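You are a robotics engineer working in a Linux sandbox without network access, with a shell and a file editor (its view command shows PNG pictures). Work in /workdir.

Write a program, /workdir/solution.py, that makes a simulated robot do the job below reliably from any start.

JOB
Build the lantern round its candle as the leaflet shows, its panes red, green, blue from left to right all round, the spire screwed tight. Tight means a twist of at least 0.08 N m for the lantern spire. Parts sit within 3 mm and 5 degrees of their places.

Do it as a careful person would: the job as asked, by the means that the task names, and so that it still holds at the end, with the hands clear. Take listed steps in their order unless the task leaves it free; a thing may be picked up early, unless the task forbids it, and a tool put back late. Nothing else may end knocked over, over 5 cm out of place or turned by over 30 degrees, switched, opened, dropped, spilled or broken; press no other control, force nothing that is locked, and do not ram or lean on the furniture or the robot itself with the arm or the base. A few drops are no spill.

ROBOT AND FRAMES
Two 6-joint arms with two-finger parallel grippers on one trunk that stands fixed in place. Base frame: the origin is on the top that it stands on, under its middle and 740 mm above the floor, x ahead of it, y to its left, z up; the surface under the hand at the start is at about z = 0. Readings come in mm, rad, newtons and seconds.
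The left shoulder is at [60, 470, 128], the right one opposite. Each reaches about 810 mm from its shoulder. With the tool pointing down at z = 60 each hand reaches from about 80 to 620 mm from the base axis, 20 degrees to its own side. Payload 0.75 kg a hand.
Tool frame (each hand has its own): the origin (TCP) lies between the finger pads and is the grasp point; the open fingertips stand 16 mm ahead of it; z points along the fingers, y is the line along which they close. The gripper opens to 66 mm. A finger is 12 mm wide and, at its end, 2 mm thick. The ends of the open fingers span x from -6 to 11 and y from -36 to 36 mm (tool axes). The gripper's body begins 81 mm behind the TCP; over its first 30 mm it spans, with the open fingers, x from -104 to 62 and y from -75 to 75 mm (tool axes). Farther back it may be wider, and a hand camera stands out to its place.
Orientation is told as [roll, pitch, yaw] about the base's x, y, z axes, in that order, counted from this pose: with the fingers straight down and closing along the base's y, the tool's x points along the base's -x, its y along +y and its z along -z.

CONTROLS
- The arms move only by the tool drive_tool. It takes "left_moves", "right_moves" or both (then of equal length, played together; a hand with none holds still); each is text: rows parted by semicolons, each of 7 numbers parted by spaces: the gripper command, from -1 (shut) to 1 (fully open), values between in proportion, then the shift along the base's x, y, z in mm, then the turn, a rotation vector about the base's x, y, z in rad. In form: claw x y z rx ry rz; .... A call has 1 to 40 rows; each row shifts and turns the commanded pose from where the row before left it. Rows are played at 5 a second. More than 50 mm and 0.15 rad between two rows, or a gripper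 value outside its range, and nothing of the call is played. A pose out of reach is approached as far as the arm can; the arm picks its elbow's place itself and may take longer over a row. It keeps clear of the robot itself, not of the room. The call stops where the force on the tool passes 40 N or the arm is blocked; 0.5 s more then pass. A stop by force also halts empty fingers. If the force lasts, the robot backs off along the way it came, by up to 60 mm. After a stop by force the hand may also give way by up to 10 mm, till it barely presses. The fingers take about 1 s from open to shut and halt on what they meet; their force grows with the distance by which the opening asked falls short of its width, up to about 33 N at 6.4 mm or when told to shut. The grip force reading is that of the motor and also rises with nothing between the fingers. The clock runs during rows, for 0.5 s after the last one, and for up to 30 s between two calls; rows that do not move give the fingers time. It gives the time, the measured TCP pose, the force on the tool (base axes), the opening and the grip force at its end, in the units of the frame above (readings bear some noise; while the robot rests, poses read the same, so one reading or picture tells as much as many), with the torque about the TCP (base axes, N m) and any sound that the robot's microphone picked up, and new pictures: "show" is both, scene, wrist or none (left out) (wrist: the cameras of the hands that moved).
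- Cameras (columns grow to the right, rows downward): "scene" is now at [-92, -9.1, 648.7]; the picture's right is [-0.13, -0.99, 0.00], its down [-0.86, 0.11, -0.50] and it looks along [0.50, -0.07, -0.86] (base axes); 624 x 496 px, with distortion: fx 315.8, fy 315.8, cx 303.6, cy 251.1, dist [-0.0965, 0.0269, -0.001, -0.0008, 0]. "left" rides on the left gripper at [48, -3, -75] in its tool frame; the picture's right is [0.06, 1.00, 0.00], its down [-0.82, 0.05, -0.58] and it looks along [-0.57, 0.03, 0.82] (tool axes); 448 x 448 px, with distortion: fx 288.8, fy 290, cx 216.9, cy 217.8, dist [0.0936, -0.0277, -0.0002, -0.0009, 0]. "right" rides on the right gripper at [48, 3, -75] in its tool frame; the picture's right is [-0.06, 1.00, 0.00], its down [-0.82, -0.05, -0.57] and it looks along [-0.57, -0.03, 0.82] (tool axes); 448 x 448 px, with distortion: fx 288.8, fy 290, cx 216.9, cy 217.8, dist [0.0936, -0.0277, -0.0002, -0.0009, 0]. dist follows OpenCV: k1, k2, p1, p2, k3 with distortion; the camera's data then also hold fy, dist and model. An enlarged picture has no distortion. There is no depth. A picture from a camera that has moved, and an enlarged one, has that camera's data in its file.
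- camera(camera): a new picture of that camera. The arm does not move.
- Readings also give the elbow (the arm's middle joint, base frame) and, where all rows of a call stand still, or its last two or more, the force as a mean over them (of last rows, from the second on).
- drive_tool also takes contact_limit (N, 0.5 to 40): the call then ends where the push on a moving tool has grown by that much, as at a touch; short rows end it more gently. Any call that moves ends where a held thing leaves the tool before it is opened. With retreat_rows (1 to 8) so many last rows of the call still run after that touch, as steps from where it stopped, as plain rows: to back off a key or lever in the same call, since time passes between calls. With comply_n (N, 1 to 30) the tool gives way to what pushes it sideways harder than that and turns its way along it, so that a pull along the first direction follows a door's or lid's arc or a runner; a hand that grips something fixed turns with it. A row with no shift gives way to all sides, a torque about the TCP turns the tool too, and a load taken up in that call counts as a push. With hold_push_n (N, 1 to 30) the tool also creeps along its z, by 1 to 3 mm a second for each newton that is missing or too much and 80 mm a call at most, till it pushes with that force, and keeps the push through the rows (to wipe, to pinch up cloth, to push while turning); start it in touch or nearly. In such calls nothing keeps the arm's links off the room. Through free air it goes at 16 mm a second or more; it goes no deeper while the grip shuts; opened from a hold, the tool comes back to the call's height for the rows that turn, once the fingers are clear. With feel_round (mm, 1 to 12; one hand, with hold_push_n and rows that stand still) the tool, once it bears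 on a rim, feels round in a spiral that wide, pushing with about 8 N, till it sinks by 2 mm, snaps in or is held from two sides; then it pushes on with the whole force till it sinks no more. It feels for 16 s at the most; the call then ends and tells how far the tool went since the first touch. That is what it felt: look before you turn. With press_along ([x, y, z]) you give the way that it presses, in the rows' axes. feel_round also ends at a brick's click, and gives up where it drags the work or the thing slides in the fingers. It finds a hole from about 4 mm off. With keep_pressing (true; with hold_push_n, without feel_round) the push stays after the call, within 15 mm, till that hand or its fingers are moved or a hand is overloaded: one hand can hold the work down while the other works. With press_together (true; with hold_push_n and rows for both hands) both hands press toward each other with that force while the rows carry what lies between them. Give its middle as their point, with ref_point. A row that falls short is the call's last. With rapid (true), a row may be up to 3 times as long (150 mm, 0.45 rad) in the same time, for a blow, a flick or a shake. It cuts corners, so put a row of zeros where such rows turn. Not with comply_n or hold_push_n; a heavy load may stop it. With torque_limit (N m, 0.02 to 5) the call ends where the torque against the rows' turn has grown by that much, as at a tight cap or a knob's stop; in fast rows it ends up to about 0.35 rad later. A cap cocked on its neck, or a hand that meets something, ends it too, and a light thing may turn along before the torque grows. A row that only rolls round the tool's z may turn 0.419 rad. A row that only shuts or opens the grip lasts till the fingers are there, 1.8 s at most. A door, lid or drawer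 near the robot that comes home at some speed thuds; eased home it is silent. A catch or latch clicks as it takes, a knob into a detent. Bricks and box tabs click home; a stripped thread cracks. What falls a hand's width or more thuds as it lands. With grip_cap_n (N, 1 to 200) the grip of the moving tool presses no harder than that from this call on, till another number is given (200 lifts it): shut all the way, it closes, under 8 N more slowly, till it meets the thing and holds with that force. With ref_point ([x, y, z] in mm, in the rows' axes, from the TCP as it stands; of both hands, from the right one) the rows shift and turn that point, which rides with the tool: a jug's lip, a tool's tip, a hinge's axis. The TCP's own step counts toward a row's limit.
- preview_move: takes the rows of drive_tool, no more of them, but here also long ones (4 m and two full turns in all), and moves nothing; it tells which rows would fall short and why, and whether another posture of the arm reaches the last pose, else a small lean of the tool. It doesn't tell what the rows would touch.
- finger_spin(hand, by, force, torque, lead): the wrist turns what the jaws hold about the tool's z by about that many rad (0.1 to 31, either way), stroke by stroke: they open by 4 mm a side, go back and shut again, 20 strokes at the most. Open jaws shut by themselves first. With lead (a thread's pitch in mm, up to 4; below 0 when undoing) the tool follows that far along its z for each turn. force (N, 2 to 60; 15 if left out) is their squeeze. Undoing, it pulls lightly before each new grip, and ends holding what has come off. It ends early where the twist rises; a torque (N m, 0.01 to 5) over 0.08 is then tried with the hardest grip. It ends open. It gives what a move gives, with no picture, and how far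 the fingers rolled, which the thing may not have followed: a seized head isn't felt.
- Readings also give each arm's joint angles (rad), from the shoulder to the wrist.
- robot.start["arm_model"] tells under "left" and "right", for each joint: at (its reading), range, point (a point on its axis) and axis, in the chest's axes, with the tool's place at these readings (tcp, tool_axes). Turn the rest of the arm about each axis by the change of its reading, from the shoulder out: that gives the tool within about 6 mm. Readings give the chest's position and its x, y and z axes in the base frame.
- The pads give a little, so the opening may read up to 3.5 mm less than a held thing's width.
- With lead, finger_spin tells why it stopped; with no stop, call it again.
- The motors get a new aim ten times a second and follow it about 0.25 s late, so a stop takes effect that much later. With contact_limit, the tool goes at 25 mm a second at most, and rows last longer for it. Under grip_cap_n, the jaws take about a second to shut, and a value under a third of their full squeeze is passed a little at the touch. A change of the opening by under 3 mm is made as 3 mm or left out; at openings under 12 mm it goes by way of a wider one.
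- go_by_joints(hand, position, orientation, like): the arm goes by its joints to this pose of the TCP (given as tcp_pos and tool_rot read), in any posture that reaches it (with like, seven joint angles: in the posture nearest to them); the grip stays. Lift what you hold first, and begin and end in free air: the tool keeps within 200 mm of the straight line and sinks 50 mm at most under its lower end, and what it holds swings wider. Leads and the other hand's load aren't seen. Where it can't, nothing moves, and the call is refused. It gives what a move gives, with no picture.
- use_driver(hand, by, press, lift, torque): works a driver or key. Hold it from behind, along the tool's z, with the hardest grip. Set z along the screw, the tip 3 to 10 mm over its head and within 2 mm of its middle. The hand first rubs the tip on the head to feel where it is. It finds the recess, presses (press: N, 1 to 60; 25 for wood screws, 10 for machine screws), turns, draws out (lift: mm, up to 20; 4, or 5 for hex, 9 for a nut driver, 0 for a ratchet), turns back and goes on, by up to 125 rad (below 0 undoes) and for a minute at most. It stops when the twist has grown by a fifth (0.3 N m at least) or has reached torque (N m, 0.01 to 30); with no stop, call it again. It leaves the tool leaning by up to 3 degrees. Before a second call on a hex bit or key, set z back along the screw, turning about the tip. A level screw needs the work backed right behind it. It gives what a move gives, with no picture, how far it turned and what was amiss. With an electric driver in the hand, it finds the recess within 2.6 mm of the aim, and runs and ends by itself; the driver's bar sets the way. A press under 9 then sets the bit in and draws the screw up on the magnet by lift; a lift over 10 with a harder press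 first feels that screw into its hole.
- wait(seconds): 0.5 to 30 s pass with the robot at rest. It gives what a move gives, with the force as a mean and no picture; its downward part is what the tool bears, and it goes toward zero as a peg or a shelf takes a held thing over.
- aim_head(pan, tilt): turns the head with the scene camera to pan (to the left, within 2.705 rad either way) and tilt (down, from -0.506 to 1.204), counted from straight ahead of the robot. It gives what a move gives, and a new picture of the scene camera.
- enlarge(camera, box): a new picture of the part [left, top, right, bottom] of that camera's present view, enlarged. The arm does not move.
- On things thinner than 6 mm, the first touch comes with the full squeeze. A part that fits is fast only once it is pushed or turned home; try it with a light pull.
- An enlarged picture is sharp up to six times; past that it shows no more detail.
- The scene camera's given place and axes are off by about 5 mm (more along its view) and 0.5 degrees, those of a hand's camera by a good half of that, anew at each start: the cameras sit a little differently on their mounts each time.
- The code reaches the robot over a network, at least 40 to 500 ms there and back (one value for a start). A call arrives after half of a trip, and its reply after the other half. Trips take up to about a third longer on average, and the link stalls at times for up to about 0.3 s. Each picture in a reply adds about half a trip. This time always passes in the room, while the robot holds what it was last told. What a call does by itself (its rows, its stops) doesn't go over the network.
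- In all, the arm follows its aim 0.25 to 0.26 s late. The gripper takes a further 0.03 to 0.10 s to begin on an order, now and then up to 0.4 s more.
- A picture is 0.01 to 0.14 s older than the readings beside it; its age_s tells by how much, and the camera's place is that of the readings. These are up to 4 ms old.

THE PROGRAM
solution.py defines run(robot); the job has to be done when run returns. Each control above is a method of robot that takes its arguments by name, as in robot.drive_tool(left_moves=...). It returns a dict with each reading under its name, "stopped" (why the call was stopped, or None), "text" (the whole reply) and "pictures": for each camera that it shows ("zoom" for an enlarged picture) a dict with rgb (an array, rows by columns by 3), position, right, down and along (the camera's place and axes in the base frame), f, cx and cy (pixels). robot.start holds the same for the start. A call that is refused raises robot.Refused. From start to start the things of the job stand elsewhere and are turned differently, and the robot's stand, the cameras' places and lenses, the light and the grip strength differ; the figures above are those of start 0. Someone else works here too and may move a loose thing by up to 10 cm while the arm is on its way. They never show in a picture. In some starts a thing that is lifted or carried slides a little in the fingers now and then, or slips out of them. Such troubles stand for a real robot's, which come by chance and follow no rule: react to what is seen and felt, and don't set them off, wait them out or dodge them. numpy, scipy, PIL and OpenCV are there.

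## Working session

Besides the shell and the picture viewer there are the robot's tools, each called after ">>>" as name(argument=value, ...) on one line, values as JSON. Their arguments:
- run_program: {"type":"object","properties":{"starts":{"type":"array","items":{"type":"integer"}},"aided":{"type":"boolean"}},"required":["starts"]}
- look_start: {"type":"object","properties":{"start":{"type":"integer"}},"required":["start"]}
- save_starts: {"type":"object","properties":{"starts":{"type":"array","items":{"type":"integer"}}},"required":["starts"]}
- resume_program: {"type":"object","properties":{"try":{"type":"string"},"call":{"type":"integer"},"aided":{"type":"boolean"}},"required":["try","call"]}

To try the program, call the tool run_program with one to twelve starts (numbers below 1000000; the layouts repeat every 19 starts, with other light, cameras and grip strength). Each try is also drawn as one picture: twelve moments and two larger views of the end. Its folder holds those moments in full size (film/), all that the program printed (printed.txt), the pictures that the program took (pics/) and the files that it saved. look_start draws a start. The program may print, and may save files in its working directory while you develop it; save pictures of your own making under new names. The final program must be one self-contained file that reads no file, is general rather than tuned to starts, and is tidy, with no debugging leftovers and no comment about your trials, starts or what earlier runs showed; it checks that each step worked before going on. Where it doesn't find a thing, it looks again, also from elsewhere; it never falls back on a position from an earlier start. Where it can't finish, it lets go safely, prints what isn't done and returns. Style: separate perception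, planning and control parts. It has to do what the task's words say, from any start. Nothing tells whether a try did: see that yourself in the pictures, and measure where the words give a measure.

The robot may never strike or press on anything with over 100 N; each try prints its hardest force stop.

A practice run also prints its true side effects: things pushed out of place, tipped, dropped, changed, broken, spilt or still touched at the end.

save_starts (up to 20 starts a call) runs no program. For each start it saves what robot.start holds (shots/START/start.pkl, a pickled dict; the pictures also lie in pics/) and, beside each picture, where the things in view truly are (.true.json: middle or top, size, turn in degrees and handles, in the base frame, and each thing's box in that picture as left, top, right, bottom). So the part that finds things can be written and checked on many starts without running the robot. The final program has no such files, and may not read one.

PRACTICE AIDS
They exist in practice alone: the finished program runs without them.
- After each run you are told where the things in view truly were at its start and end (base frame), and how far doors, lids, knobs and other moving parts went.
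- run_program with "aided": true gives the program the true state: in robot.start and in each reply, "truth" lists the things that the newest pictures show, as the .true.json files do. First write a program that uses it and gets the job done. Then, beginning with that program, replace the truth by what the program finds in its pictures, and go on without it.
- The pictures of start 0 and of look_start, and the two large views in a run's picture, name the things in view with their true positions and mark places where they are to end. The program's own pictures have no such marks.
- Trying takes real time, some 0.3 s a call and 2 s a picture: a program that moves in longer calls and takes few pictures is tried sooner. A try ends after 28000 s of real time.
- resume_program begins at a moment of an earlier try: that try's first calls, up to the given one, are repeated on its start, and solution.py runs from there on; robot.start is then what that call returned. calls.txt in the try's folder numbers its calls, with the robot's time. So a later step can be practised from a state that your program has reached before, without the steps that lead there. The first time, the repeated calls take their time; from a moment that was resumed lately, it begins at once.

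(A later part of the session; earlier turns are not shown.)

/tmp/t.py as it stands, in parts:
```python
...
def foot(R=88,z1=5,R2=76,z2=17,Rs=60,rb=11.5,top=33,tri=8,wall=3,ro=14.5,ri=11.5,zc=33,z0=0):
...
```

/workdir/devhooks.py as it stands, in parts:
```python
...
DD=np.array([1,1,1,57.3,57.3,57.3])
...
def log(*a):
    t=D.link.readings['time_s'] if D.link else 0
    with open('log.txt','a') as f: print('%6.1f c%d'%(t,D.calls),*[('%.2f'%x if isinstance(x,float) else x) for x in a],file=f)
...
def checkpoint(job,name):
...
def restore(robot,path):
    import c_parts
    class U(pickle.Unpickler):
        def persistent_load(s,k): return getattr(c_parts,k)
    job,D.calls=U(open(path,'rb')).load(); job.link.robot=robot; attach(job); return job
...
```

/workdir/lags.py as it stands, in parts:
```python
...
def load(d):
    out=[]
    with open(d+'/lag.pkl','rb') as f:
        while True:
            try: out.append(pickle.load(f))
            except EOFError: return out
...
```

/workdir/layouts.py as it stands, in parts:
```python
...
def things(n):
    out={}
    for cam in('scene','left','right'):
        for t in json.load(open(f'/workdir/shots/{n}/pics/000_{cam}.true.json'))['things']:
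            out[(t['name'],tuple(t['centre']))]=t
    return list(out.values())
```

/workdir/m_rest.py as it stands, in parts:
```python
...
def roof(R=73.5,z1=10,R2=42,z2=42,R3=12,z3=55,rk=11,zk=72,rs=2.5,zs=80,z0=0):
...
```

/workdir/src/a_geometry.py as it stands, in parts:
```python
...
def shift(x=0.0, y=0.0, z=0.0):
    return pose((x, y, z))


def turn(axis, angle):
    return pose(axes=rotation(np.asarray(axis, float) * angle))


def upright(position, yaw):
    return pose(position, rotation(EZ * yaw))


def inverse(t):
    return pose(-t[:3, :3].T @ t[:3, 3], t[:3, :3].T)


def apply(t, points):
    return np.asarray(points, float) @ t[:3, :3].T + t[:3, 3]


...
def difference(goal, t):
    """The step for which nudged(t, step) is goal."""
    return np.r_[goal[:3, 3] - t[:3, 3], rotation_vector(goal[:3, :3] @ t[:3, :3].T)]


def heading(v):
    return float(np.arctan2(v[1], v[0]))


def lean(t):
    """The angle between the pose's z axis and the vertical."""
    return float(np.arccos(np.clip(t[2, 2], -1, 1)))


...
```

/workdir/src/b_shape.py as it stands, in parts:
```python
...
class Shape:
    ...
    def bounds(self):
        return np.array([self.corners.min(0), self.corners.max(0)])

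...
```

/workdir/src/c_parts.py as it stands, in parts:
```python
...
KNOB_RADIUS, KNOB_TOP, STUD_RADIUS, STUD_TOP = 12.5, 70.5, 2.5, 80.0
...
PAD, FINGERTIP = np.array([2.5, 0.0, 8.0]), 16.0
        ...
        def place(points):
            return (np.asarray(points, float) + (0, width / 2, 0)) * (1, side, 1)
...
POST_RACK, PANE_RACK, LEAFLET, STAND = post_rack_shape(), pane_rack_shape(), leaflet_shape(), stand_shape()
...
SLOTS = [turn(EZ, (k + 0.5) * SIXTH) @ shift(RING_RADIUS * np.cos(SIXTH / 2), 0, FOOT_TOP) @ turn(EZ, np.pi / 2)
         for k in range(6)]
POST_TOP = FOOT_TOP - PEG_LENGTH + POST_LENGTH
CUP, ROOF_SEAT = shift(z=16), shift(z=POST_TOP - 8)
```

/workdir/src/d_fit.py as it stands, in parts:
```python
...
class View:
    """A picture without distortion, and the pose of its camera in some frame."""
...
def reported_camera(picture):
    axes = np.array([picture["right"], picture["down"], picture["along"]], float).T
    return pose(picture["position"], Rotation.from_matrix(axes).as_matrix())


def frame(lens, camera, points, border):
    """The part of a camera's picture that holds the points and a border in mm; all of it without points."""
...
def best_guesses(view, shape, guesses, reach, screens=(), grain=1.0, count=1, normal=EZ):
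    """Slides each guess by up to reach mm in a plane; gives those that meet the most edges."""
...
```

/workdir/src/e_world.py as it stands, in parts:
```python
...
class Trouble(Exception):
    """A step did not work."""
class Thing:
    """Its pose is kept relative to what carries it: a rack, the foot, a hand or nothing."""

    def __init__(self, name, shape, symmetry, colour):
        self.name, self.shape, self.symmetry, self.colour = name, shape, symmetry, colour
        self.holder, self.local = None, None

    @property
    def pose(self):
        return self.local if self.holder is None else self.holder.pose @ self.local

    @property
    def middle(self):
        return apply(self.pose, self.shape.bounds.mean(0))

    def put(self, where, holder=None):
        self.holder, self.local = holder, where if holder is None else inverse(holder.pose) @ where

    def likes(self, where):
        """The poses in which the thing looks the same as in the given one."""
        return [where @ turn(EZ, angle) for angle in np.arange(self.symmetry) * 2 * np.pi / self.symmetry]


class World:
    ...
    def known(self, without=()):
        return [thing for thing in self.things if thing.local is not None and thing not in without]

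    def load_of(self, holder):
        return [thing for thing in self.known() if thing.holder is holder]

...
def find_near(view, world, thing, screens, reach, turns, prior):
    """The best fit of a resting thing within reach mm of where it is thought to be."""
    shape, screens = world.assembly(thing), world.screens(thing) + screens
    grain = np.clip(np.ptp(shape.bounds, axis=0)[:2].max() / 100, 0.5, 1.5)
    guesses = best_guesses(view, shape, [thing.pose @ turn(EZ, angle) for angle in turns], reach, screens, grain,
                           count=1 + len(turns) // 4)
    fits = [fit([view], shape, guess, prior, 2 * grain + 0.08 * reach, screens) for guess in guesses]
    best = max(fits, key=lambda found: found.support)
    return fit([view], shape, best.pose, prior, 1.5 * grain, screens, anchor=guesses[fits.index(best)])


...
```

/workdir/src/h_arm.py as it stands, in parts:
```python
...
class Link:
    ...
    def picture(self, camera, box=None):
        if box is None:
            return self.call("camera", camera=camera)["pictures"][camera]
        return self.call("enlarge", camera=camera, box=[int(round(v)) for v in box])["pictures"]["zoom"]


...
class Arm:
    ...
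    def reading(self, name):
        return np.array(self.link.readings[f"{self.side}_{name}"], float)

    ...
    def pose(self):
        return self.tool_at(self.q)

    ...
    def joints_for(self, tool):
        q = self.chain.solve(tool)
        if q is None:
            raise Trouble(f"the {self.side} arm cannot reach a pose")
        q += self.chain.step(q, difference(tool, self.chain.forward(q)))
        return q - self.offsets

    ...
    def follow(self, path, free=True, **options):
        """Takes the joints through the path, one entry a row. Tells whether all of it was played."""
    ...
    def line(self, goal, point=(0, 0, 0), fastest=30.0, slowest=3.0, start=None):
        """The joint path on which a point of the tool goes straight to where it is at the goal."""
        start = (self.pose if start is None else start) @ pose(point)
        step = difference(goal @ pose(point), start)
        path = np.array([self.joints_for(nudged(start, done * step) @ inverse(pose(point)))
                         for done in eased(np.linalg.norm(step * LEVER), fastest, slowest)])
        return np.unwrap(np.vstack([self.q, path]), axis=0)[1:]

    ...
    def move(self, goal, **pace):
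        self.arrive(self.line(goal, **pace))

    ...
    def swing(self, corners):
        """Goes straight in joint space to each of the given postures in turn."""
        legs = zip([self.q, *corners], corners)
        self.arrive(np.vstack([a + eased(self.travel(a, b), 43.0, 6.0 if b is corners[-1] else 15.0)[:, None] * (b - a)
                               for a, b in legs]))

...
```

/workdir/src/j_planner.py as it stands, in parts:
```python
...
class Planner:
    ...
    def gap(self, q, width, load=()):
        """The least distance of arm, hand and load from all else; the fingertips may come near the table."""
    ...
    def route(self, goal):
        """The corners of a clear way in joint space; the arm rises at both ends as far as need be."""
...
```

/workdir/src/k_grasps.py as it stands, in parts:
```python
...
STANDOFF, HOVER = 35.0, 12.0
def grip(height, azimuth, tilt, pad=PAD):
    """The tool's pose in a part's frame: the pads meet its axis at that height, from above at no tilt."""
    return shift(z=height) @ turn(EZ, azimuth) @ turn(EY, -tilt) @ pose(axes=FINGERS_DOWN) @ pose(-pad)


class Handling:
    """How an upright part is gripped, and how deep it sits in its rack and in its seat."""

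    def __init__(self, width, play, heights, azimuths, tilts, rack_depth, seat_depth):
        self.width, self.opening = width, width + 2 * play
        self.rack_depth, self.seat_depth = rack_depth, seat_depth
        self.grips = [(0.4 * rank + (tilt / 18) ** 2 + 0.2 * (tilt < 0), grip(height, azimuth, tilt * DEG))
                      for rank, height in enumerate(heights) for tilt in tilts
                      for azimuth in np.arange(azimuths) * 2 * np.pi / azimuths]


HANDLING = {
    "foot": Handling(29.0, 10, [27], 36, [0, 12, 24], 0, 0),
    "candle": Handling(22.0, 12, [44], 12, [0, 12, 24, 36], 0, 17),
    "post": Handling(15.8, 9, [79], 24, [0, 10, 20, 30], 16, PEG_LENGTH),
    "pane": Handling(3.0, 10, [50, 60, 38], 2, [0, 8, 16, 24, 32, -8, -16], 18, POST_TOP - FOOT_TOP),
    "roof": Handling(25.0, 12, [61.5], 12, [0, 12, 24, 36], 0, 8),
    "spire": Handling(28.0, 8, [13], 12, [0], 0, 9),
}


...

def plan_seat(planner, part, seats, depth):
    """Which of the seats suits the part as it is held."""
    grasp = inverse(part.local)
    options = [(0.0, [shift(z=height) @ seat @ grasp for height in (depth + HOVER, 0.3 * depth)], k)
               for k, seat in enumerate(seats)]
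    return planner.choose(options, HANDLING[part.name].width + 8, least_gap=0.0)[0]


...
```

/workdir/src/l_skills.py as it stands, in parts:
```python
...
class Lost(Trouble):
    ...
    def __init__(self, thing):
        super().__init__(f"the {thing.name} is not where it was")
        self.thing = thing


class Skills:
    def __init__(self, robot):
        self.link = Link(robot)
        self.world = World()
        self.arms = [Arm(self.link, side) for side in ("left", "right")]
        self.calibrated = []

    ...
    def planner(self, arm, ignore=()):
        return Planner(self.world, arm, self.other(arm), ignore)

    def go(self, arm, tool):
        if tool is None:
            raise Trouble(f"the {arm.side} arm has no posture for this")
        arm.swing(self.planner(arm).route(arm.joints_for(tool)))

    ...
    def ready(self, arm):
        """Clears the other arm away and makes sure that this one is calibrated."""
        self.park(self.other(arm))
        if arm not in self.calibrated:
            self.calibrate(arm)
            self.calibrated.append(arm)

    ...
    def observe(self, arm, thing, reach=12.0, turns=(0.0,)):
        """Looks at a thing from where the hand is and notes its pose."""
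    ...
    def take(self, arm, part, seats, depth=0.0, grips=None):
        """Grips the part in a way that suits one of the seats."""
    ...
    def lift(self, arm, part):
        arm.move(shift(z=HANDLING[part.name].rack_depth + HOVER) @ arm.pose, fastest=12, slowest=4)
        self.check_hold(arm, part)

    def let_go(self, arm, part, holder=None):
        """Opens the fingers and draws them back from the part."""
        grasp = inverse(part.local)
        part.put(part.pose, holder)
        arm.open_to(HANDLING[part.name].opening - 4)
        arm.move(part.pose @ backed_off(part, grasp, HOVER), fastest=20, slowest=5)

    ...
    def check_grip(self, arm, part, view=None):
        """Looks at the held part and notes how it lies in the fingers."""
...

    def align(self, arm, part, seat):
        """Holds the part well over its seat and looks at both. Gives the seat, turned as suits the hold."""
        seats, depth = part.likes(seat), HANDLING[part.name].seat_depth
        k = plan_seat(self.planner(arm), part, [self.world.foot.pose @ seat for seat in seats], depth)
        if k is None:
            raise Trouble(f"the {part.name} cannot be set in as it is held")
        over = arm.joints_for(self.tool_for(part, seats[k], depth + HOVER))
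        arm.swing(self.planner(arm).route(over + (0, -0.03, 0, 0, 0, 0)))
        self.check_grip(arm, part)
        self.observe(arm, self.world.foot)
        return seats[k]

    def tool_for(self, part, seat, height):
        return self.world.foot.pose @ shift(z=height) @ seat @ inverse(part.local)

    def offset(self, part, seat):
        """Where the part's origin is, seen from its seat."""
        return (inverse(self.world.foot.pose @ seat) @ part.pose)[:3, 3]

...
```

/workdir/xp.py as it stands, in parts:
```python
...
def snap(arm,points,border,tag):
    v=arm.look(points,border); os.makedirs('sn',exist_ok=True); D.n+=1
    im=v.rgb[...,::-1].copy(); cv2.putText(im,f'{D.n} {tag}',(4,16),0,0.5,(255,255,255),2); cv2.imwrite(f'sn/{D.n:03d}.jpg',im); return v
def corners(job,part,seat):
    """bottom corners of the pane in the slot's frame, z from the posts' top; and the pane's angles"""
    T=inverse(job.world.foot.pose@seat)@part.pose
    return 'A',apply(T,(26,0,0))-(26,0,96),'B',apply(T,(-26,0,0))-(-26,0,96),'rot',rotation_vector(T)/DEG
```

View /workdir/start0/pics/000_scene.png

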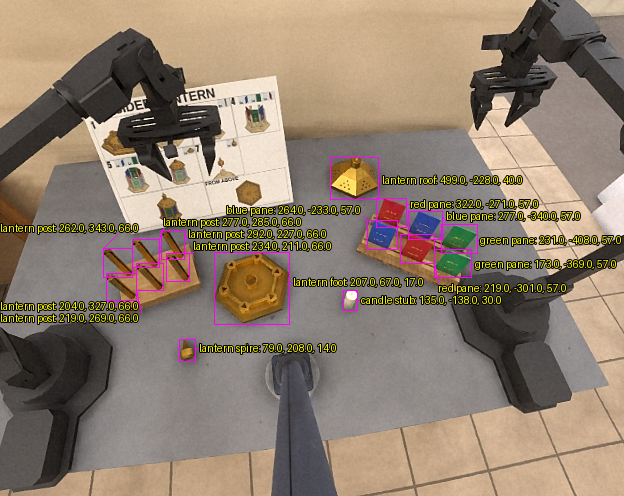

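```bash
cd /workdir && cat xp.py replay.py dev.py layouts.py mos.py | head -220; tail -30 runs/021_start0/log.txt
```

```text
"""dev: helpers for pane experiments"""
import sys; sys.path[:0]=['/workdir','/workdir/src']
from l_skills import *
import dev
def observer(job,arm,target,dist=230,tilt=60):
    job.go(arm,plan_view(job.planner(arm),target,dist,tilt,0,least_gap=40))
def snap(arm,points,border,tag):
    v=arm.look(points,border); os.makedirs('sn',exist_ok=True); D.n+=1
    im=v.rgb[...,::-1].copy(); cv2.putText(im,f'{D.n} {tag}',(4,16),0,0.5,(255,255,255),2); cv2.imwrite(f'sn/{D.n:03d}.jpg',im); return v
def corners(job,part,seat):
    """bottom corners of the pane in the slot's frame, z from the posts' top; and the pane's angles"""
    T=inverse(job.world.foot.pose@seat)@part.pose
    return 'A',apply(T,(26,0,0))-(26,0,96),'B',apply(T,(-26,0,0))-(-26,0,96),'rot',rotation_vector(T)/DEG
"""dev: rebuilds views and world from the ov/*.pkl files"""
import sys,pickle,glob,time; sys.path[:0]=['/workdir','/workdir/src']
from e_world import *
import dev
from mos import mos
np.set_printoptions(precision=2,suppress=True,linewidth=200); DD=np.array([1,1,1,57.3,57.3,57.3])
class FakeArm:
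    def __init__(s,p,w): s.pose,s.width=p,w
    def fingers(s,margin=1.0): return gripper_shape(s.width),s.pose,margin
def rundir(run,start=None): return sorted(glob.glob(f'/workdir/runs/{run:03d}_start{"*" if start is None else start}'))[0]
def shot(run,n,start=None):
    d=pickle.load(open(f'{rundir(run,start)}/ov/{n:03d}.pkl','rb'))
    v=View(dict(rgb=cv2.imdecode(d['rgb'],1),f=d['f'],cx=d['cx'],cy=d['cy']),d['camera'])
    W=World(); arms=[FakeArm(*t) for t in d['tools']]
    for t,(name,p,local,h) in zip(W.things,d['things']):
        t.local=local; t.holder=None if h is None else arms[h[1]] if isinstance(h,tuple) else W.things[h]
    arm=min(arms,key=lambda a:np.linalg.norm(a.pose[:3,3]-v.eye))
    return v,W,arm,d
import sys,pickle,glob,json
sys.path.insert(0,'/workdir/src'); sys.path.insert(0,'/workdir')
from d_fit import *
from mos import mos
np.set_printoptions(precision=2,suppress=True,linewidth=200)
def overlay(view,items,scale=2,screens=()):
    im=cv2.resize(view.rgb[...,::-1],None,fx=scale,fy=scale,interpolation=cv2.INTER_CUBIC)
    for shape,where in items:
        o=Outline(view,shape,where,screens)
        if not len(o.points): continue
        o.search(2); g,t,_=o.match(where,1.5)
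        for p,tt in zip(o.pixels,t):
            q=((p+0.5)*scale-0.5)*16
            cv2.circle(im,(int(q[0]),int(q[1])),20,(0,255,0) if tt>0.15 else (255,0,255),-1,cv2.LINE_AA,4)
    return im
def shape_fit(build,params,groups,free,tols=(3,2,1.2,0.8,0.5,0.3,0.3),screens=lambda g:(),prior=None):
    """groups: list of [views,pose]; refines params[free] and poses; tols in mm"""
    params=dict(params)
    for tol in tols:
        nP=len(free); N=nP+6*len(groups)
        H=np.eye(N)*1e-3;b=np.zeros(N); H[:nP,:nP]+=np.eye(nP)*(1.0/tol**2)
        cache={}
        def shapes(extra):
            key=str(extra)
            if key not in cache: cache[key]=(build(**params,**extra),[build(**{**params,k:params[k]+1e-3},**extra) for k in free])
            return cache[key]
        ss=[];
        for gi,g in enumerate(groups):
            views,where=g[:2]
            sl=np.r_[np.arange(nP),nP+6*gi+np.arange(6)]
            if prior is not None: H[nP+6*gi:nP+6*gi+6,nP+6*gi:nP+6*gi+6]+=prior
            if len(g)>2 and prior is not None: b[nP+6*gi:nP+6*gi+6]+=prior@difference(g[2],where)
            for v in views:
                shape,alts=shapes(getattr(v,'extra',{}))
                o=Outline(v,shape,where,screens(g))
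                if not len(o.points): continue
                tp=max(1.5,tol*np.median(o.scale));o.search(tp)
                gap,tr,J=o.match(where,tp)
                eye=apply(inverse(where),v.eye)
                Js=[]
                for a in alts:
                    P=a.edges(eye)[0]
                    Js.append(((v.project(apply(where,P[o.keep]))-o.pixels)*o.normals).sum(1)/1e-3 if len(P)==len(o.keep) else 0*gap)
                J=np.c_[np.array(Js).T.reshape(len(gap),nP),J];w=tr*o.weights/(0.5*tp)**2
                H[np.ix_(sl,sl)]+=J.T@(J*w[:,None]);b[sl]+=J.T@(w*gap);ss.append(np.c_[gap,tr])
        d=np.linalg.solve(H,b)
        for i,k in enumerate(free):params[k]+=d[i]
        for gi,g in enumerate(groups):g[1]=nudged(g[1],d[nP+6*gi:nP+6*gi+6])
        ss=np.vstack(ss)
    sd=np.sqrt(np.diag(np.linalg.inv(H)))
    print('rms px %.2f support %.2f'%(np.sqrt((ss[:,0]**2*ss[:,1]).sum()/ss[:,1].sum()),(ss[:,1]>0.15).mean()),{k:'%.2f+-%.2f'%(params[k],sd[i]) for i,k in enumerate(free)})
    return params
def pnp(view,P,U):
    K=np.array([[view.f,0,view.cx],[0,view.f,view.cy],[0,0,1]])
    ok,r,t=cv2.solvePnP(np.array(P,float),np.array(U,float),K,None,flags=cv2.SOLVEPNP_SQPNP)
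    return view.camera@pose(t.ravel(),rotation(r.ravel()))
def load(run):
    """calls with their pictures attached (lazily)"""
    import os
    d=sorted(glob.glob(f'/workdir/runs/{run:03d}_*'))[0]
    calls,notes=pickle.load(open(d+'/rec.pkl','rb'))
    files=sorted(glob.glob(d+'/pics/*.png'),key=lambda f:int(os.path.basename(f).split('_')[0]))
    files=[f for f in files if not os.path.basename(f).startswith('000_')]
    it=iter(files)
    for name,kw,r in calls[1:]:
        r['files']=[next(it,None) for _ in r['pics']]
    return calls,notes
def picture(f):
    p=json.load(open(f[:-4]+'.json')); p['rgb']=cv2.imread(f)[...,::-1].copy(); return p
def plot(series,title='',size=(300,220),line=True):
    W,H=size; im=np.full((H,W,3),255,np.uint8)
    series=[(np.arange(len(y)) if x is None else np.array(x,float),np.array(y,float)) for x,y in series]
    X=np.concatenate([s[0] for s in series]);Y=np.concatenate([s[1] for s in series])
    x0,x1,y0,y1=X.min(),X.max()+1e-9,Y.min(),Y.max()+1e-9
    for (x,y),c in zip(series,[(200,0,0),(0,0,220),(0,150,0),(0,0,0),(200,0,200)]):
        P=np.c_[10+(x-x0)/(x1-x0)*(W-20),H-20-(y-y0)/(y1-y0)*(H-40)].astype(np.int32)
        if line: cv2.polylines(im,[P],False,c,1,cv2.LINE_AA)
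        for p in P: cv2.circle(im,tuple(int(a) for a in p),2,c,-1)
    cv2.putText(im,f'{title} y {y0:.1f}..{y1:.1f}',(4,12),0,0.42,(0,0,0),1,cv2.LINE_AA);cv2.putText(im,f'x {x0:.2f}..{x1:.2f}',(4,H-4),0,0.42,(0,0,0),1,cv2.LINE_AA)
    cv2.rectangle(im,(0,0),(W-1,H-1),(128,128,128)); return im

import inspect
defaults=lambda f:{k:float(v.default) for k,v in inspect.signature(f).parameters.items() if v.default is not inspect._empty}
"""dev: truth of the saved starts"""
import json,glob,numpy as np
def things(n):
    out={}
    for cam in('scene','left','right'):
        for t in json.load(open(f'/workdir/shots/{n}/pics/000_{cam}.true.json'))['things']:
            out[(t['name'],tuple(t['centre']))]=t
    return list(out.values())
import cv2,numpy as np,sys
def mos(g,n=3,scale=1):
    H=max(x.shape[0] for x in g);W=max(x.shape[1] for x in g)
    g=[cv2.copyMakeBorder(x,0,H-x.shape[0],0,W-x.shape[1],cv2.BORDER_CONSTANT) for x in g]
    while len(g)%n: g.append(np.zeros_like(g[0]))
    m=np.vstack([np.hstack(g[i:i+n]) for i in range(0,len(g),n)])
    return m if scale==1 else cv2.resize(m,None,fx=scale,fy=scale,interpolation=cv2.INTER_AREA)
if __name__=='__main__':
    n=int(sys.argv[1]); cv2.imwrite('/workdir/view/a.png',mos([cv2.imread(f) for f in sys.argv[2:]],n))
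 265.4 c145 [8] held pane sup 0.88 n 149 [-0.15  0.09  0.4   0.12  0.16  0.04]
 265.4 c145   seen A [ 0.24 -0.15 -4.07] B [ 0.24 -0.05 -3.8 ] rot [ 0.    0.29 -0.11]
 269.1 c147 over A [-0.6  -0.78  3.25] B [-0.6  -0.81  3.09] rot [-0.1  -0.17  0.04]
 270.7 c148   peck A [-0.49 -0.68 -4.48] B [-0.49 -0.79 -4.58] rot [ 0.13 -0.11  0.12] [0.2 4.4 2.8]
 270.7 c150 [10] held pane sup 0.91 n 154 [ 0.17 -0.2  -0.25 -0.16 -0.15 -0.01]
 270.7 c150   seen A [-0.25 -0.76 -4.64] B [-0.25 -0.87 -4.93] rot [ 0.07 -0.32  0.11]
 274.4 c152 over A [-0.77 -0.44  4.05] B [-0.77 -0.41  4.01] rot [-0.34 -0.05 -0.04]
 276.0 c153   peck A [-0.12  0.38 -4.06] B [-0.12  0.44 -4.2 ] rot [-0.05 -0.15 -0.07] [2.2 8.4 1.8]
 276.0 c155 [12] held pane sup 0.92 n 156 [-0.17  0.22  0.25  0.18  0.14  0.03]
 276.0 c155   seen A [-0.38  0.48 -3.91] B [-0.38  0.52 -3.85] rot [ 0.03  0.07 -0.04]
 279.7 c157 over A [ 0.17 -0.6   3.06] B [ 0.17 -0.5   3.01] rot [-0.25 -0.05 -0.11]
 281.3 c158   peck A [-0.13 -0.08 -4.31] B [-0.13 -0.05 -4.25] rot [ 0.03  0.07 -0.03] [0.9 4.8 2.5]
 281.3 c160 [14] held pane sup 0.86 n 146 [-0.05 -0.05  0.01 -0.05  0.04 -0.04]
 281.3 c160   seen A [-0.15 -0.16 -4.3 ] B [-0.15 -0.1  -4.24] rot [-0.03  0.07 -0.07]
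 285.0 c162 over A [ 0.63 -0.79  4.35] B [ 0.63 -1.01  4.2 ] rot [-0.27 -0.17  0.24]
 286.7 c163   peck A [-0.12  0.6  -2.6 ] B [-0.12  0.63 -2.53] rot [ 0.19  0.07 -0.03] [0.2 2.7 2.3]
 286.7 c165 [16] held pane sup 0.92 n 156 [ 0.14 -0.15  0.19 -0.02 -0.08  0.14]
 286.7 c165   seen A [ 0.08  0.61 -2.37] B [ 0.08  0.51 -2.38] rot [ 0.23 -0.01  0.11]
 290.6 c167 over A [-0.02 -0.5   4.9 ] B [-0.02 -0.43  4.78] rot [-0.1  -0.13 -0.08]
 292.3 c168   peck A [-0.04 -0.14 -3.78] B [-0.04 -0.2  -3.78] rot [ 0.06 -0.01  0.06] [1.6 4.  2.2]
 292.3 c170 [18] held pane sup 0.85 n 142 [-0.96  0.68  0.58  0.44  0.7  -0.11]
 292.3 c170   seen A [-1.22 -0.13 -3.57] B [-1.22 -0.09 -2.82] rot [ 0.05  0.82 -0.05]
 296.2 c172 over A [ 0.02 -0.16  4.08] B [ 0.02 -0.19  3.84] rot [ 0.08 -0.27  0.04]
 297.8 c173   peck A [ 0.28 -1.41 -5.83] B [ 0.28 -1.42 -5.81] rot [-0.22  0.02  0.02] [0.1 1.6 2.3]
 297.8 c175 [20] held pane sup 0.90 n 153 [ 0.48 -0.43 -0.   -0.22 -0.24 -0.01]
 297.8 c175   seen A [ 0.91 -1.51 -5.69] B [ 0.91 -1.52 -5.96] rot [-0.28 -0.3   0.01]
 301.5 c177 over A [-0.23 -0.51  4.66] B [-0.23 -0.53  4.59] rot [-0.05 -0.07  0.03]
 303.1 c178   peck A [ 0.19 -1.38 -5.85] B [ 0.19 -1.39 -5.91] rot [-0.17 -0.07  0.02] [0.8 0.7 2.2]
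 303.1 c180 [22] held pane sup 0.76 n 133 [-0.35  0.28 -7.56  0.11  0.15  0.02]
 303.1 c180   seen A [ -0.26  -1.35 -13.49] B [ -0.26  -1.38 -13.39] rot [-0.16  0.12  0.04]
```

```bash
cd /workdir && cat >> xp.py <<'E'
def scene_snap(job,points,border,tag):
    lens=job.link.readings['pictures']['scene'] if 'scene' in job.link.readings['pictures'] and not hasattr(job,'scene_lens') else job.scene_lens
    job.scene_lens=lens
    v=View(job.link.picture('scene',frame(lens,reported_camera(lens),points,border))); os.makedirs('sn',exist_ok=True); D.n+=1
    im=v.rgb[...,::-1].copy(); cv2.putText(im,f'{D.n} {tag}',(4,16),0,0.5,(255,255,255),2); cv2.imwrite(f'sn/{D.n:03d}.jpg',im); return v
E
cat > solution.py <<'E'
import sys; sys.path[:0]=['/workdir','/workdir/src']
from xp import *
def run(robot):
    job=restore(robot,'/workdir/runs/019_start0/ck/posts.pkl'); W=job.world; L,R=job.arms
    for a in job.arms: a.lags,a.samples=USUAL_LAGS.copy(),np.full((2,6),2)
    job.scene_lens=job.link.picture('scene')
    slots=sorted(SLOTS,key=lambda s:np.linalg.norm(apply(W.foot.pose,s[:3,3])-R.chain.shoulder))
    log([ (np.round(apply(W.foot.pose,s[:3,3])[:2]),np.linalg.norm(apply(W.foot.pose,s[:3,3])-R.chain.shoulder)) for s in slots])
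    posts=[t['centre'] for t in job.link.readings.get('truth',[]) if 'post' in t['name']]; log(posts)
    up=[p for p in posts if p[2]>65]
    good=[s for s in slots if sum(np.linalg.norm(apply(W.foot.pose,s[:3,3])[:2]-np.array(p[:2]))<38 for p in up)==2]
    log('good',len(good))
    for seat in good:
        pane=min(W.load_of(W.pane_rack),key=lambda p:np.linalg.norm(p.middle-W.foot.middle))
        job.take(R,pane,pane.likes(W.foot.pose@seat),96); job.lift(R,pane)
        seat=job.align(R,pane,seat); tip=pane.local[:3,3]
        rim=apply(W.foot.pose@seat,[[-40,0,96],[40,0,96]])
        for k in range(8):
            R.move(job.tool_for(pane,seat,96+5),point=tip,fastest=8,slowest=2)
            log('over',*corners(job,pane,seat))
            R.follow(R.line(job.tool_for(pane,seat,96-7),tip,3,2),free=False)
            log('  peck',*corners(job,pane,seat),R.reading('force'))
            snap(R,rim,15,'own')
            if job.offset(pane,seat)[2]<96-3.5: break
            R.follow(R.line(shift(z=12)@R.pose,fastest=8),free=False)
        else:
            continue
        job.check_grip(R,pane); log('  seen',*corners(job,pane,seat))
        for h in (60,30,12):
            R.follow(R.line(job.tool_for(pane,seat,h),tip,6,3),free=False)
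            log('  down',*corners(job,pane,seat),R.reading('force'),'gap',job.planner(R).gap(R.q,10))
        job.check_grip(R,pane); log('  seen',*corners(job,pane,seat))
        job.let_go(R,pane,W.foot); pane.local=seat
        job.observe(R,W.foot)
        scene_snap(job,apply(W.foot.pose,[[-90,-90,0],[90,90,130],[90,-90,130],[-90,90,0]]),10,'after')
E
```

```text
(no output)
```

>>> resume_program(try="019_start0", call=128, aided=true)

```text
start 0: the program crashed; ended at 264 s after 17 calls; force stops 0; side effects: fanous pane is still touched; picture: runs/022_start0/film.png
truly, at the start (base frame, mm): lantern foot middle [207.0, 67.0, 17.0], turned -107.0 degrees; candle stub middle [135.0, -138.0, 30.0], turned -128.0 degrees; lantern post middle [204.0, 327.0, 66.0], turned 15.0 degrees; lantern post middle [219.0, 269.0, 66.0], turned 15.0 degrees; lantern post middle [234.0, 211.0, 66.0], turned 15.0 degrees; lantern post middle [262.0, 343.0, 66.0], turned 15.0 degrees; lantern post middle [277.0, 285.0, 66.0], turned 15.0 degrees; lantern post middle [292.0, 227.0, 66.0], turned 15.0 degrees; red pane middle [219.0, -301.0, 57.0], turned -124.0 degrees; green pane middle [231.0, -408.0, 57.0], turned -124.0 degrees; blue pane middle [264.0, -233.0, 57.0], turned -124.0 degrees; red pane middle [322.0, -271.0, 57.0], turned -124.0 degrees; green pane middle [173.0, -369.0, 57.0], turned -124.0 degrees; blue pane middle [277.0, -340.0, 57.0], turned -124.0 degrees; lantern roof middle [499.0, -228.0, 40.0], turned 82.0 degrees; lantern spire middle [79.0, 208.0, 14.0], turned -166.0 degrees
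truly, at the end (base frame, mm): lantern foot middle [170.0, -11.0, 17.0], turned -122.0 degrees; candle stub middle [135.0, -138.0, 30.0], turned -128.0 degrees; lantern post middle [119.0, 21.0, 73.0], turned 27.0 degrees; lantern post middle [160.0, -37.0, 35.0], turned -115.0 degrees; lantern post middle [167.0, -71.0, 73.0], turned 28.0 degrees; lantern post middle [172.0, 49.0, 73.0], turned -32.0 degrees; lantern post middle [223.0, 18.0, 73.0], turned 28.0 degrees; lantern post middle [220.0, -42.0, 73.0], turned -32.0 degrees; red pane middle [220.0, -301.0, 57.0], turned -125.0 degrees; green pane middle [232.0, -409.0, 57.0], turned -125.0 degrees; blue pane middle [193.0, -56.0, 92.0], turned -152.0 degrees; red pane middle [325.0, -274.0, 57.0], turned -125.0 degrees; green pane middle [173.0, -368.0, 57.0], turned -125.0 degrees; blue pane middle [277.0, -341.0, 57.0], turned -125.0 degrees; lantern roof middle [499.0, -228.0, 40.0], turned 82.0 degrees; lantern spire middle [79.0, 208.0, 14.0], turned -166.0 degrees
Traceback (most recent call last):
  File "solution.py", line 32, in run
    job.check_grip(R,pane); log('  seen',*corners(job,pane,seat))
    ~~~~~~~~~~~~~~^^^^^^^^
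  File "/workdir/src/l_skills.py", line 142, in check_grip
    raise Lost(part)
l_skills.Lost: the pane is not where it was
```

```bash
cd /workdir && cat runs/022_start0/log.txt; ls runs/022_start0/ov runs/022_start0/sn; python3 mos.py 3 runs/022_start0/sn/*.jpg runs/022_start0/ov/00[45].jpg
```

```text
 240.4 c129 [(array([142., -56.]), np.float64(432.822874458277)), (array([194., -58.]), np.float64(443.57205309470214)), (array([118., -10.]), np.float64(473.59921659912897)), (array([222., -14.]), np.float64(493.089514416963)), (array([146.,  34.]), np.float64(520.2665863810743)), (array([198.,  32.]), np.float64(529.2427104239979))]
 240.4 c129 [[119.0, 21.0, 73.0], [160.0, -37.0, 35.0], [167.0, -70.0, 73.0], [172.0, 49.0, 73.0], [223.0, 18.0, 73.0], [221.0, -42.0, 73.0]]
 240.4 c129 good 4
 243.9 c131 [1] pane sup 0.87 n 161 [ 1.13 -4.76 -1.49 -0.58 -0.35 -0.54]
 247.2 c132 at pane [ 1.45  0.36  0.8  -0.12 -0.14 -0.05] tilt 0.85
 248.4 c133 width 1.80
 252.9 c136 [2] held pane sup 1.00 n 169 [-0.82 -0.27  0.2   0.06 -0.05  0.17]
 252.9 c137 [3] foot sup 0.96 n 1286 [ 0.69 -1.9  -0.19  0.52 -0.   -0.19]
 255.6 c138 over A [-0.82  0.67  3.22] B [-0.82  0.53  3.28] rot [-0.06  0.06  0.15]
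 257.2 c139   peck A [ 0.37 -0.31 -7.67] B [ 0.37 -0.54 -7.61] rot [-0.07  0.07  0.25] [1.  1.9 2.3]
 257.2 c141 [5] held pane sup 0.95 n 161 [ 0.61  0.32  0.43  0.27 -0.64  0.17]
 257.2 c141   seen A [-0.33 -0.24 -7.56] B [-0.32 -0.62 -6.87] rot [-0.01  0.76  0.42]
 259.9 c142   down A [  0.28  -0.25 -36.01] B [  0.28  -0.01 -36.  ] rot [ 0.07  0.02 -0.26] [0.3 1.9 3.4] gap 15.70
 262.0 c143   down A [  0.98   0.68 -66.56] B [  0.98   0.65 -66.59] rot [-0.09 -0.04  0.02] [-0.5  1.2  2.1] gap 6.15
 263.7 c144   down A [ -0.03  -0.38 -84.6 ] B [ -0.03  -0.54 -84.67] rot [-0.11 -0.07  0.17] [0.2 1.1 2. ] gap 0.39
 263.7 c145 [6] held pane sup 0.39 n 15 [ 10.24   5.48  14.4    7.41 -15.01   0.35]
runs/022_start0/ov:
001.jpg
001.pkl
002.jpg
002.pkl
003.jpg
003.pkl
005.jpg
005.pkl
006.jpg
006.pkl

runs/022_start0/sn:
004.jpg
```

View /workdir/view/a.png

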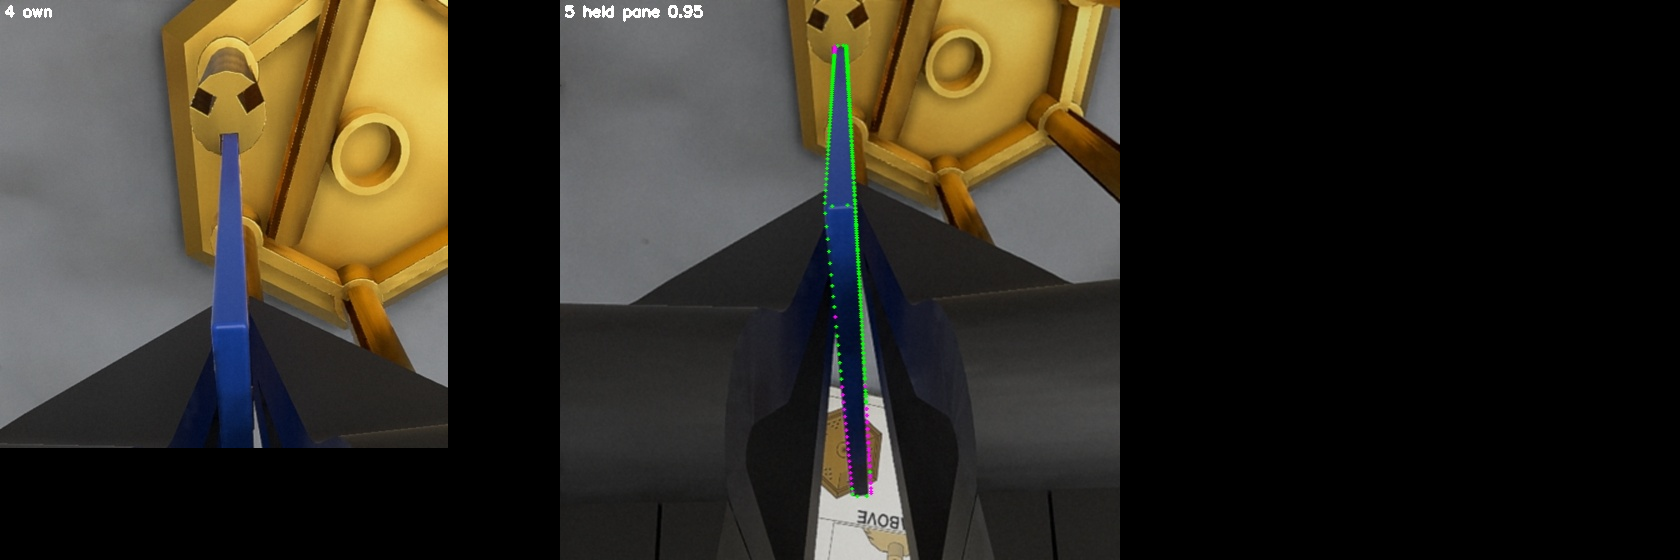

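```bash
cd /workdir
python3 - <<'E'
import pickle,numpy as np
s=pickle.load(open('shots/0/start.pkl','rb'))
print(np.round(s['arm_model']['left']['range'],2).tolist())
import sys; sys.path[:0]=['.','src']
from layouts import things
for n in range(19):
    T=things(n); g=lambda k:[t for t in T if k in t['name']]
    f=lambda t:'%4d %4d %4d'%(*t['centre'][:2],t['yaw'])
    print(n,'| spire',f(g('spire')[0]) if g('spire') else None,'| candle',f(g('candle')[0]) if g('candle') else None,'| foot',f(g('foot')[0]),'| roof',f(g('roof')[0]) if g('roof') else None)
print(g('spire'),g('pane')[0])
E
```

```text
[[-3.05, 3.05], [-1.82, 1.22], [0.0, 0.0], [0.03, 3.11], [-3.05, 3.05], [-1.83, 2.2], [-3.05, 3.05]]
0 | spire   79  208 -166 | candle  135 -138 -128 | foot  207   67 -107 | roof  499 -228   82
1 | spire   90   40    2 | candle  368  191  -87 | foot  226  -33 -172 | roof  469 -254  -32
2 | spire  195  354 -179 | candle  458  276   98 | foot  211   90   52 | roof  505 -114   20
3 | spire   49  143 -161 | candle  207  435 -115 | foot  221   96 -167 | roof  397 -127  174
4 | spire  126  197 -169 | candle  360 -170   95 | foot  254   27  120 | roof  560 -301   70
5 | spire  138  255 -140 | candle  402   -4  -45 | foot  272   50    9 | roof  479 -217  101
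6 | spire  273  218  -57 | candle  352   80   99 | foot  207  -76  126 | roof  505 -290   87
7 | spire  298  151 -109 | candle  201  381  -44 | foot  296   -1  -69 | roof  531 -223 -114
8 | spire  163   88   93 | candle  209   39  158 | foot  229 -106  112 | roof  504 -311   40
9 | spire   97  268  161 | candle   89   75 -100 | foot  322   57 -174 | roof  411 -207   68
10 | spire  247  439  148 | candle  133   41 -108 | foot  319   73 -167 | roof  453 -244 -129
11 | spire  193  103  -53 | candle  348  356 -104 | foot  195 -107   -5 | roof  522 -295 -152
12 | spire   23  184   90 | candle  334  156  -86 | foot  165  101  -20 | roof  489 -120  -96
13 | spire  198  142  146 | candle  293 -136   27 | foot  348   86  -11 | roof  446 -282   -1
14 | spire   97  205 -169 | candle   42  247  -95 | foot  338  -69    4 | roof  536 -287  109
15 | spire  170  273   18 | candle  128   60  133 | foot  274    0 -162 | roof  425 -296  -51
16 | spire  123  246   41 | candle  164   47   72 | foot  325   91 -123 | roof  513 -175  -62
17 | spire   92  263    3 | candle  297  -16    4 | foot  243  145   19 | roof  415 -216  -37
18 | spire   32  262 -170 | candle   99  285   98 | foot  324   76 -106 | roof  545  -31   46
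[{'name': 'lantern spire', 'centre': [32.0, 262.0, 14.0], 'size': [28.0, 28.0, 42.0], 'yaw': -170.0, 'tilt': 90, 'foot_top_z': [0.0, 28.0]}] {'name': 'red pane', 'centre': [227.0, -214.0, 57.0], 'size': [52.0, 3.0, 94.0], 'yaw': -98.0, 'tilt': 1, 'foot_top_z': [10.0, 104.0]}
```

```bash
cd /workdir && python3 - <<'E'
import re
def sub(path,a,b,n=1):
    s=open(path).read(); assert s.count(a)>=1,(path,a); open(path,'w').write(s.replace(a,b) if n==0 else s.replace(a,b,n))
sub('src/c_parts.py',"CUP, ROOF_SEAT = shift(z=16), shift(z=POST_TOP - 8)","CUP, ROOF_SEAT, SPIRE_SEAT = shift(z=16), shift(z=POST_TOP - 8), shift(z=KNOB_TOP)")
sub('src/e_world.py','''    def put(self, where, holder=None):''','''    @property
    def lying(self):
        return lean(self.pose) > 45 * DEG

    def resting(self, place, yaw, lying=False):
        """Its pose on the table with its middle over the place. Lying, its top points along yaw."""
        turned = turn(EZ, yaw)
        if lying:
            turned = turned @ turn(EY, np.pi / 2) @ turn(EZ, np.pi / 2 if self.name == "pane" else 0.0)
        middle = apply(turned, (0, 0, self.shape.bounds[:, 2].mean()))
        return shift(*(place[:2] - middle[:2]), -apply(turned, self.shape.corners)[:, 2].min()) @ turned

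    def put(self, where, holder=None):''')
sub('src/e_world.py','''    guesses = best_guesses(view, shape, [thing.pose @ turn(EZ, angle) for angle in turns], reach, screens, grain,
                           count=1 + len(turns) // 4)''','''    axis = pose(apply(thing.pose, (0, 0, shape.bounds[:, 2].mean())))
    guesses = best_guesses(view, shape, [axis @ turn(EZ, angle) @ inverse(axis) @ thing.pose for angle in turns],
                           reach, screens, grain, count=1 + len(turns) // 4)''')
sub('src/k_grasps.py','''    "spire": Handling(28.0, 8, [13], 12, [0], 0, 9),
}
''','''    "spire": Handling(28.0, 8, [12.5], 12, [0], 0, STUD_TOP - KNOB_TOP, pad=PAD * EZ),
}
LYING_HEIGHTS = {"candle": 44, "post": 88, "pane": 80, "spire": 10.5}
''')
sub('src/k_grasps.py',"def __init__(self, width, play, heights, azimuths, tilts, rack_depth, seat_depth):","def __init__(self, width, play, heights, azimuths, tilts, rack_depth, seat_depth, pad=PAD):")
sub('src/k_grasps.py',"grip(height, azimuth, tilt * DEG))","grip(height, azimuth, tilt * DEG, pad))")
sub('src/k_grasps.py','''def plan_seat(''','''def lying_grips(part, slants):
    """The grips on a lying part in which the fingers make these angles with its axis."""
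    down = heading(-part.pose[2, :3])
    return [(0.3 * rank, turn(EZ, down) @ grip(LYING_HEIGHTS[part.name], azimuth, sign * slant * DEG))
            for rank, slant in enumerate(slants) for azimuth, sign in ((0, 1), (np.pi, -1))]


def plan_spots(world, part, arms, keep_out=()):
    """Free places on the table within easy reach of the arms, the best first."""
    points = np.vstack([STAND.skin, *keep_out] + [apply(t.pose, t.shape.skin) for t in world.known([part])])
    points = points[points[:, 2] < 200]
    grid = np.array([(x, y) for x in range(80, 441, 15) for y in range(-330, 331, 15)], float)
    rooms = np.array([(np.linalg.norm(points[:, :2] - spot, axis=1) - 0.2 * points[:, 2]).min() for spot in grid])
    costs = (np.maximum(0, 70 - rooms) / 15) ** 2 + np.linalg.norm(grid - part.middle[:2], axis=1) / 300
    for arm in arms:
        reach = np.linalg.norm(grid - arm.chain.shoulder[:2], axis=1)
        costs += (np.maximum(0, reach - 490) / 40) ** 2 + (np.maximum(0, 260 - reach) / 30) ** 2
    spots = []
    for k in np.argsort(costs):
        if rooms[k] > 30 and all(np.linalg.norm(grid[k] - spot) > 40 for spot in spots):
            spots.append(grid[k])
            if len(spots) == 3:
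                break
    return spots


def plan_seat(''')
s=open('src/l_skills.py').read()
s=s[:s.index('    def align(')]+'''    def put_down(self, arm, part, places):
        """Sets the held part on the table in one of these poses."""
        k = plan_seat(self.planner(arm), part, places, 0.0)
        if k is None:
            raise Trouble(f"the {part.name} cannot be put down as it is held")
        self.go(arm, shift(z=HOVER) @ places[k] @ inverse(part.local))
        self.check_grip(arm, part)
        sunk = apply(places[k], part.shape.corners)[:, 2].min() + 1.0
        arm.follow(arm.line(shift(z=-sunk) @ places[k] @ inverse(part.local), part.local[:3, 3], 4, 2), free=False)
        log("  down", difference(part.pose, places[k]) * DD, arm.reading("force"))  # dev
        self.let_go(arm, part)
        part.put(part.resting(part.middle, heading(part.pose[:3, 2 if part.lying else 0]), part.lying))
        self.observe(arm, part, turns=np.array([-8, 0, 8]) * DEG)

    def stand_up(self, arm, part, spots):
        """Stands a lying round part on the table; it is set on its rim and rocks upright."""
        down = turn(EZ, heading(-part.pose[2, :3]))
        rim = shift(x=0.7 * part.shape.bounds[1, 0])
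        leaning = rim @ turn(EY, 10 * DEG) @ inverse(down @ rim)
        places = [upright((*spot, 0), yaw) @ leaning for spot in spots for yaw in np.arange(12) * np.pi / 6]
        self.take(arm, part, places, grips=lying_grips(part, (55, 48, 42, 62)))
        self.lift(arm, part)
        self.put_down(arm, part, places)

    def align(self, arm, part, base, seat):
        """Holds the part well over its seat and looks at both. Gives the seat, turned as suits the hold."""
        seats, depth = part.likes(seat), HANDLING[part.name].seat_depth
        k = plan_seat(self.planner(arm), part, [base.pose @ seat for seat in seats], depth)
        if k is None:
            raise Trouble(f"the {part.name} cannot be set in as it is held")
        over = arm.joints_for(self.tool_for(part, base, seats[k], depth + HOVER))
        arm.swing(self.planner(arm).route(over + (0, -0.07 if part.name == "spire" else -0.03, 0, 0, 0, 0)))
        self.check_grip(arm, part)
        if part.name != "roof":
            self.observe(arm, base)
        return seats[k]

    def tool_for(self, part, base, seat, height):
        return base.pose @ shift(z=height) @ seat @ inverse(part.local)

    def offset(self, part, base, seat):
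        """Where the part's origin is, seen from its seat."""
        return (inverse(base.pose @ seat) @ part.pose)[:3, 3]

    def lower(self, arm, part, base, seat, height, pace):
        arm.follow(arm.line(self.tool_for(part, base, seat, height), part.local[:3, 3], pace, 2), free=False)
        log("  lower", height, self.offset(part, base, seat), arm.reading("force"))  # dev
        return self.offset(part, base, seat)[2]

    def enter(self, arm, part, base, seat):
        """Brings the part into the mouth of its seat. Gives the seat, turned as suits the hold."""
        depth = HANDLING[part.name].seat_depth
        for attempt in range(8):
            seat = self.align(arm, part, base, seat)
            for height in (8, 5, 3):
                arm.move(self.tool_for(part, base, seat, depth + height), point=part.local[:3, 3], fastest=8, slowest=2)
                log("  over", self.offset(part, base, seat))  # dev
                if np.linalg.norm(self.offset(part, base, seat)[:2]) < 1.0:
                    break
            if self.lower(arm, part, base, seat, depth - 7, 3) < depth - 3.5:
                self.check_grip(arm, part)
                offset = self.offset(part, base, seat)
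                log("  seen", offset)  # dev
                if offset[2] < depth - 3 and np.linalg.norm(offset[:2]) < 3:
                    return seat
            arm.follow(arm.line(shift(z=depth + HOVER - self.offset(part, base, seat)[2]) @ arm.pose, fastest=8), free=False)
        raise Trouble(f"the {part.name} does not go in")

    def insert(self, arm, part, base, seat):
        """Sets the held part into its seat; it slides the last of the way where the hand has no room."""
        seat = self.enter(arm, part, base, seat)
        planner, width = self.planner(arm), HANDLING[part.name].opening - 4
        heights = np.arange(-1.0, 0.35 * HANDLING[part.name].seat_depth, 2.0)
        height = next((h for h in heights if planner.gap(arm.joints_for(self.tool_for(part, base, seat, h)), width) > 2),
                      heights[-1])
        if self.lower(arm, part, base, seat, height, 8) > height + 4:
            raise Trouble(f"the {part.name} sticks")
        self.let_go(arm, part, base)
        part.local = seat
        self.observe(arm, part, reach=4.0)
        log("  seated", self.offset(part, base, seat))  # dev
        part.local = seat
'''
open('src/l_skills.py','w').write(s)
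E
cat > solution.py <<'E'
import sys; sys.path[:0]=['/workdir','/workdir/src']
from xp import *
def run(robot):
    job=restore(robot,'/workdir/runs/019_start0/ck/posts.pkl'); W=job.world; L,R=job.arms
    for a in job.arms: a.lags,a.samples=USUAL_LAGS.copy(),np.full((2,6),2)
    job.scene_lens=job.link.picture('scene')
    slots=sorted(SLOTS,key=lambda s:np.linalg.norm(apply(W.foot.pose,s[:3,3])-R.chain.shoulder))
    box=lambda:apply(W.foot.pose,[[-90,-90,0],[90,90,200],[90,-90,200],[-90,90,0]])
    job.ready(R)
    for seat in [slots[i] for i in (1,3,4,5)]:
        pane=min(W.load_of(W.pane_rack),key=lambda p:np.linalg.norm(p.middle-W.foot.middle))
        job.take(R,pane,pane.likes(W.foot.pose@seat),96); job.lift(R,pane)
        try: job.insert(R,pane,W.foot,seat)
        except Lost as e: log('LOST',e); pane.local=seat
    scene_snap(job,box(),10,'after')
    job.observe(R,W.foot)
    checkpoint(job,'panes')
    job.take(R,W.roof,W.roof.likes(W.foot.pose@ROOF_SEAT),8); job.lift(R,W.roof)
    try: job.insert(R,W.roof,W.foot,ROOF_SEAT)
    finally: scene_snap(job,box(),10,'after')
    checkpoint(job,'roof')
E
```

```text
(no output)
```

>>> resume_program(try="019_start0", call=128, aided=false)

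```text
start 0: the program ran to its end; ended at 384 s after 85 calls; force stops 0; side effects: none; picture: runs/023_start0/film.png
truly, at the start (base frame, mm): lantern foot middle [207.0, 67.0, 17.0], turned -107.0 degrees; candle stub middle [135.0, -138.0, 30.0], turned -128.0 degrees; lantern post middle [204.0, 327.0, 66.0], turned 15.0 degrees; lantern post middle [219.0, 269.0, 66.0], turned 15.0 degrees; lantern post middle [234.0, 211.0, 66.0], turned 15.0 degrees; lantern post middle [262.0, 343.0, 66.0], turned 15.0 degrees; lantern post middle [277.0, 285.0, 66.0], turned 15.0 degrees; lantern post middle [292.0, 227.0, 66.0], turned 15.0 degrees; red pane middle [219.0, -301.0, 57.0], turned -124.0 degrees; green pane middle [231.0, -408.0, 57.0], turned -124.0 degrees; blue pane middle [264.0, -233.0, 57.0], turned -124.0 degrees; red pane middle [322.0, -271.0, 57.0], turned -124.0 degrees; green pane middle [173.0, -369.0, 57.0], turned -124.0 degrees; blue pane middle [277.0, -340.0, 57.0], turned -124.0 degrees; lantern roof middle [499.0, -228.0, 40.0], turned 82.0 degrees; lantern spire middle [79.0, 208.0, 14.0], turned -166.0 degrees
truly, at the end (base frame, mm): lantern foot middle [170.0, -11.0, 17.0], turned -122.0 degrees; candle stub middle [135.0, -138.0, 30.0], turned -128.0 degrees; lantern post middle [119.0, 21.0, 73.0], turned 27.0 degrees; lantern post middle [160.0, -37.0, 35.0], turned -115.0 degrees; lantern post middle [167.0, -71.0, 73.0], turned 28.0 degrees; lantern post middle [172.0, 49.0, 73.0], turned -31.0 degrees; lantern post middle [223.0, 17.0, 73.0], turned 28.0 degrees; lantern post middle [220.0, -43.0, 73.0], turned -32.0 degrees; green pane middle [231.0, -408.0, 57.0], turned -125.0 degrees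; blue pane middle [193.0, -57.0, 80.0], turned -153.0 degrees; red pane middle [145.0, 35.0, 80.0], turned -152.0 degrees; green pane middle [174.0, -369.0, 57.0], turned -125.0 degrees; lantern roof middle [170.0, -11.0, 160.0], turned 178.0 degrees; lantern spire middle [79.0, 208.0, 14.0], turned -166.0 degrees; post block middle [248.0, 277.0, 13.0], turned -75.0 degrees; pane block middle [249.0, -321.0, 14.0], turned -125.0 degrees
```

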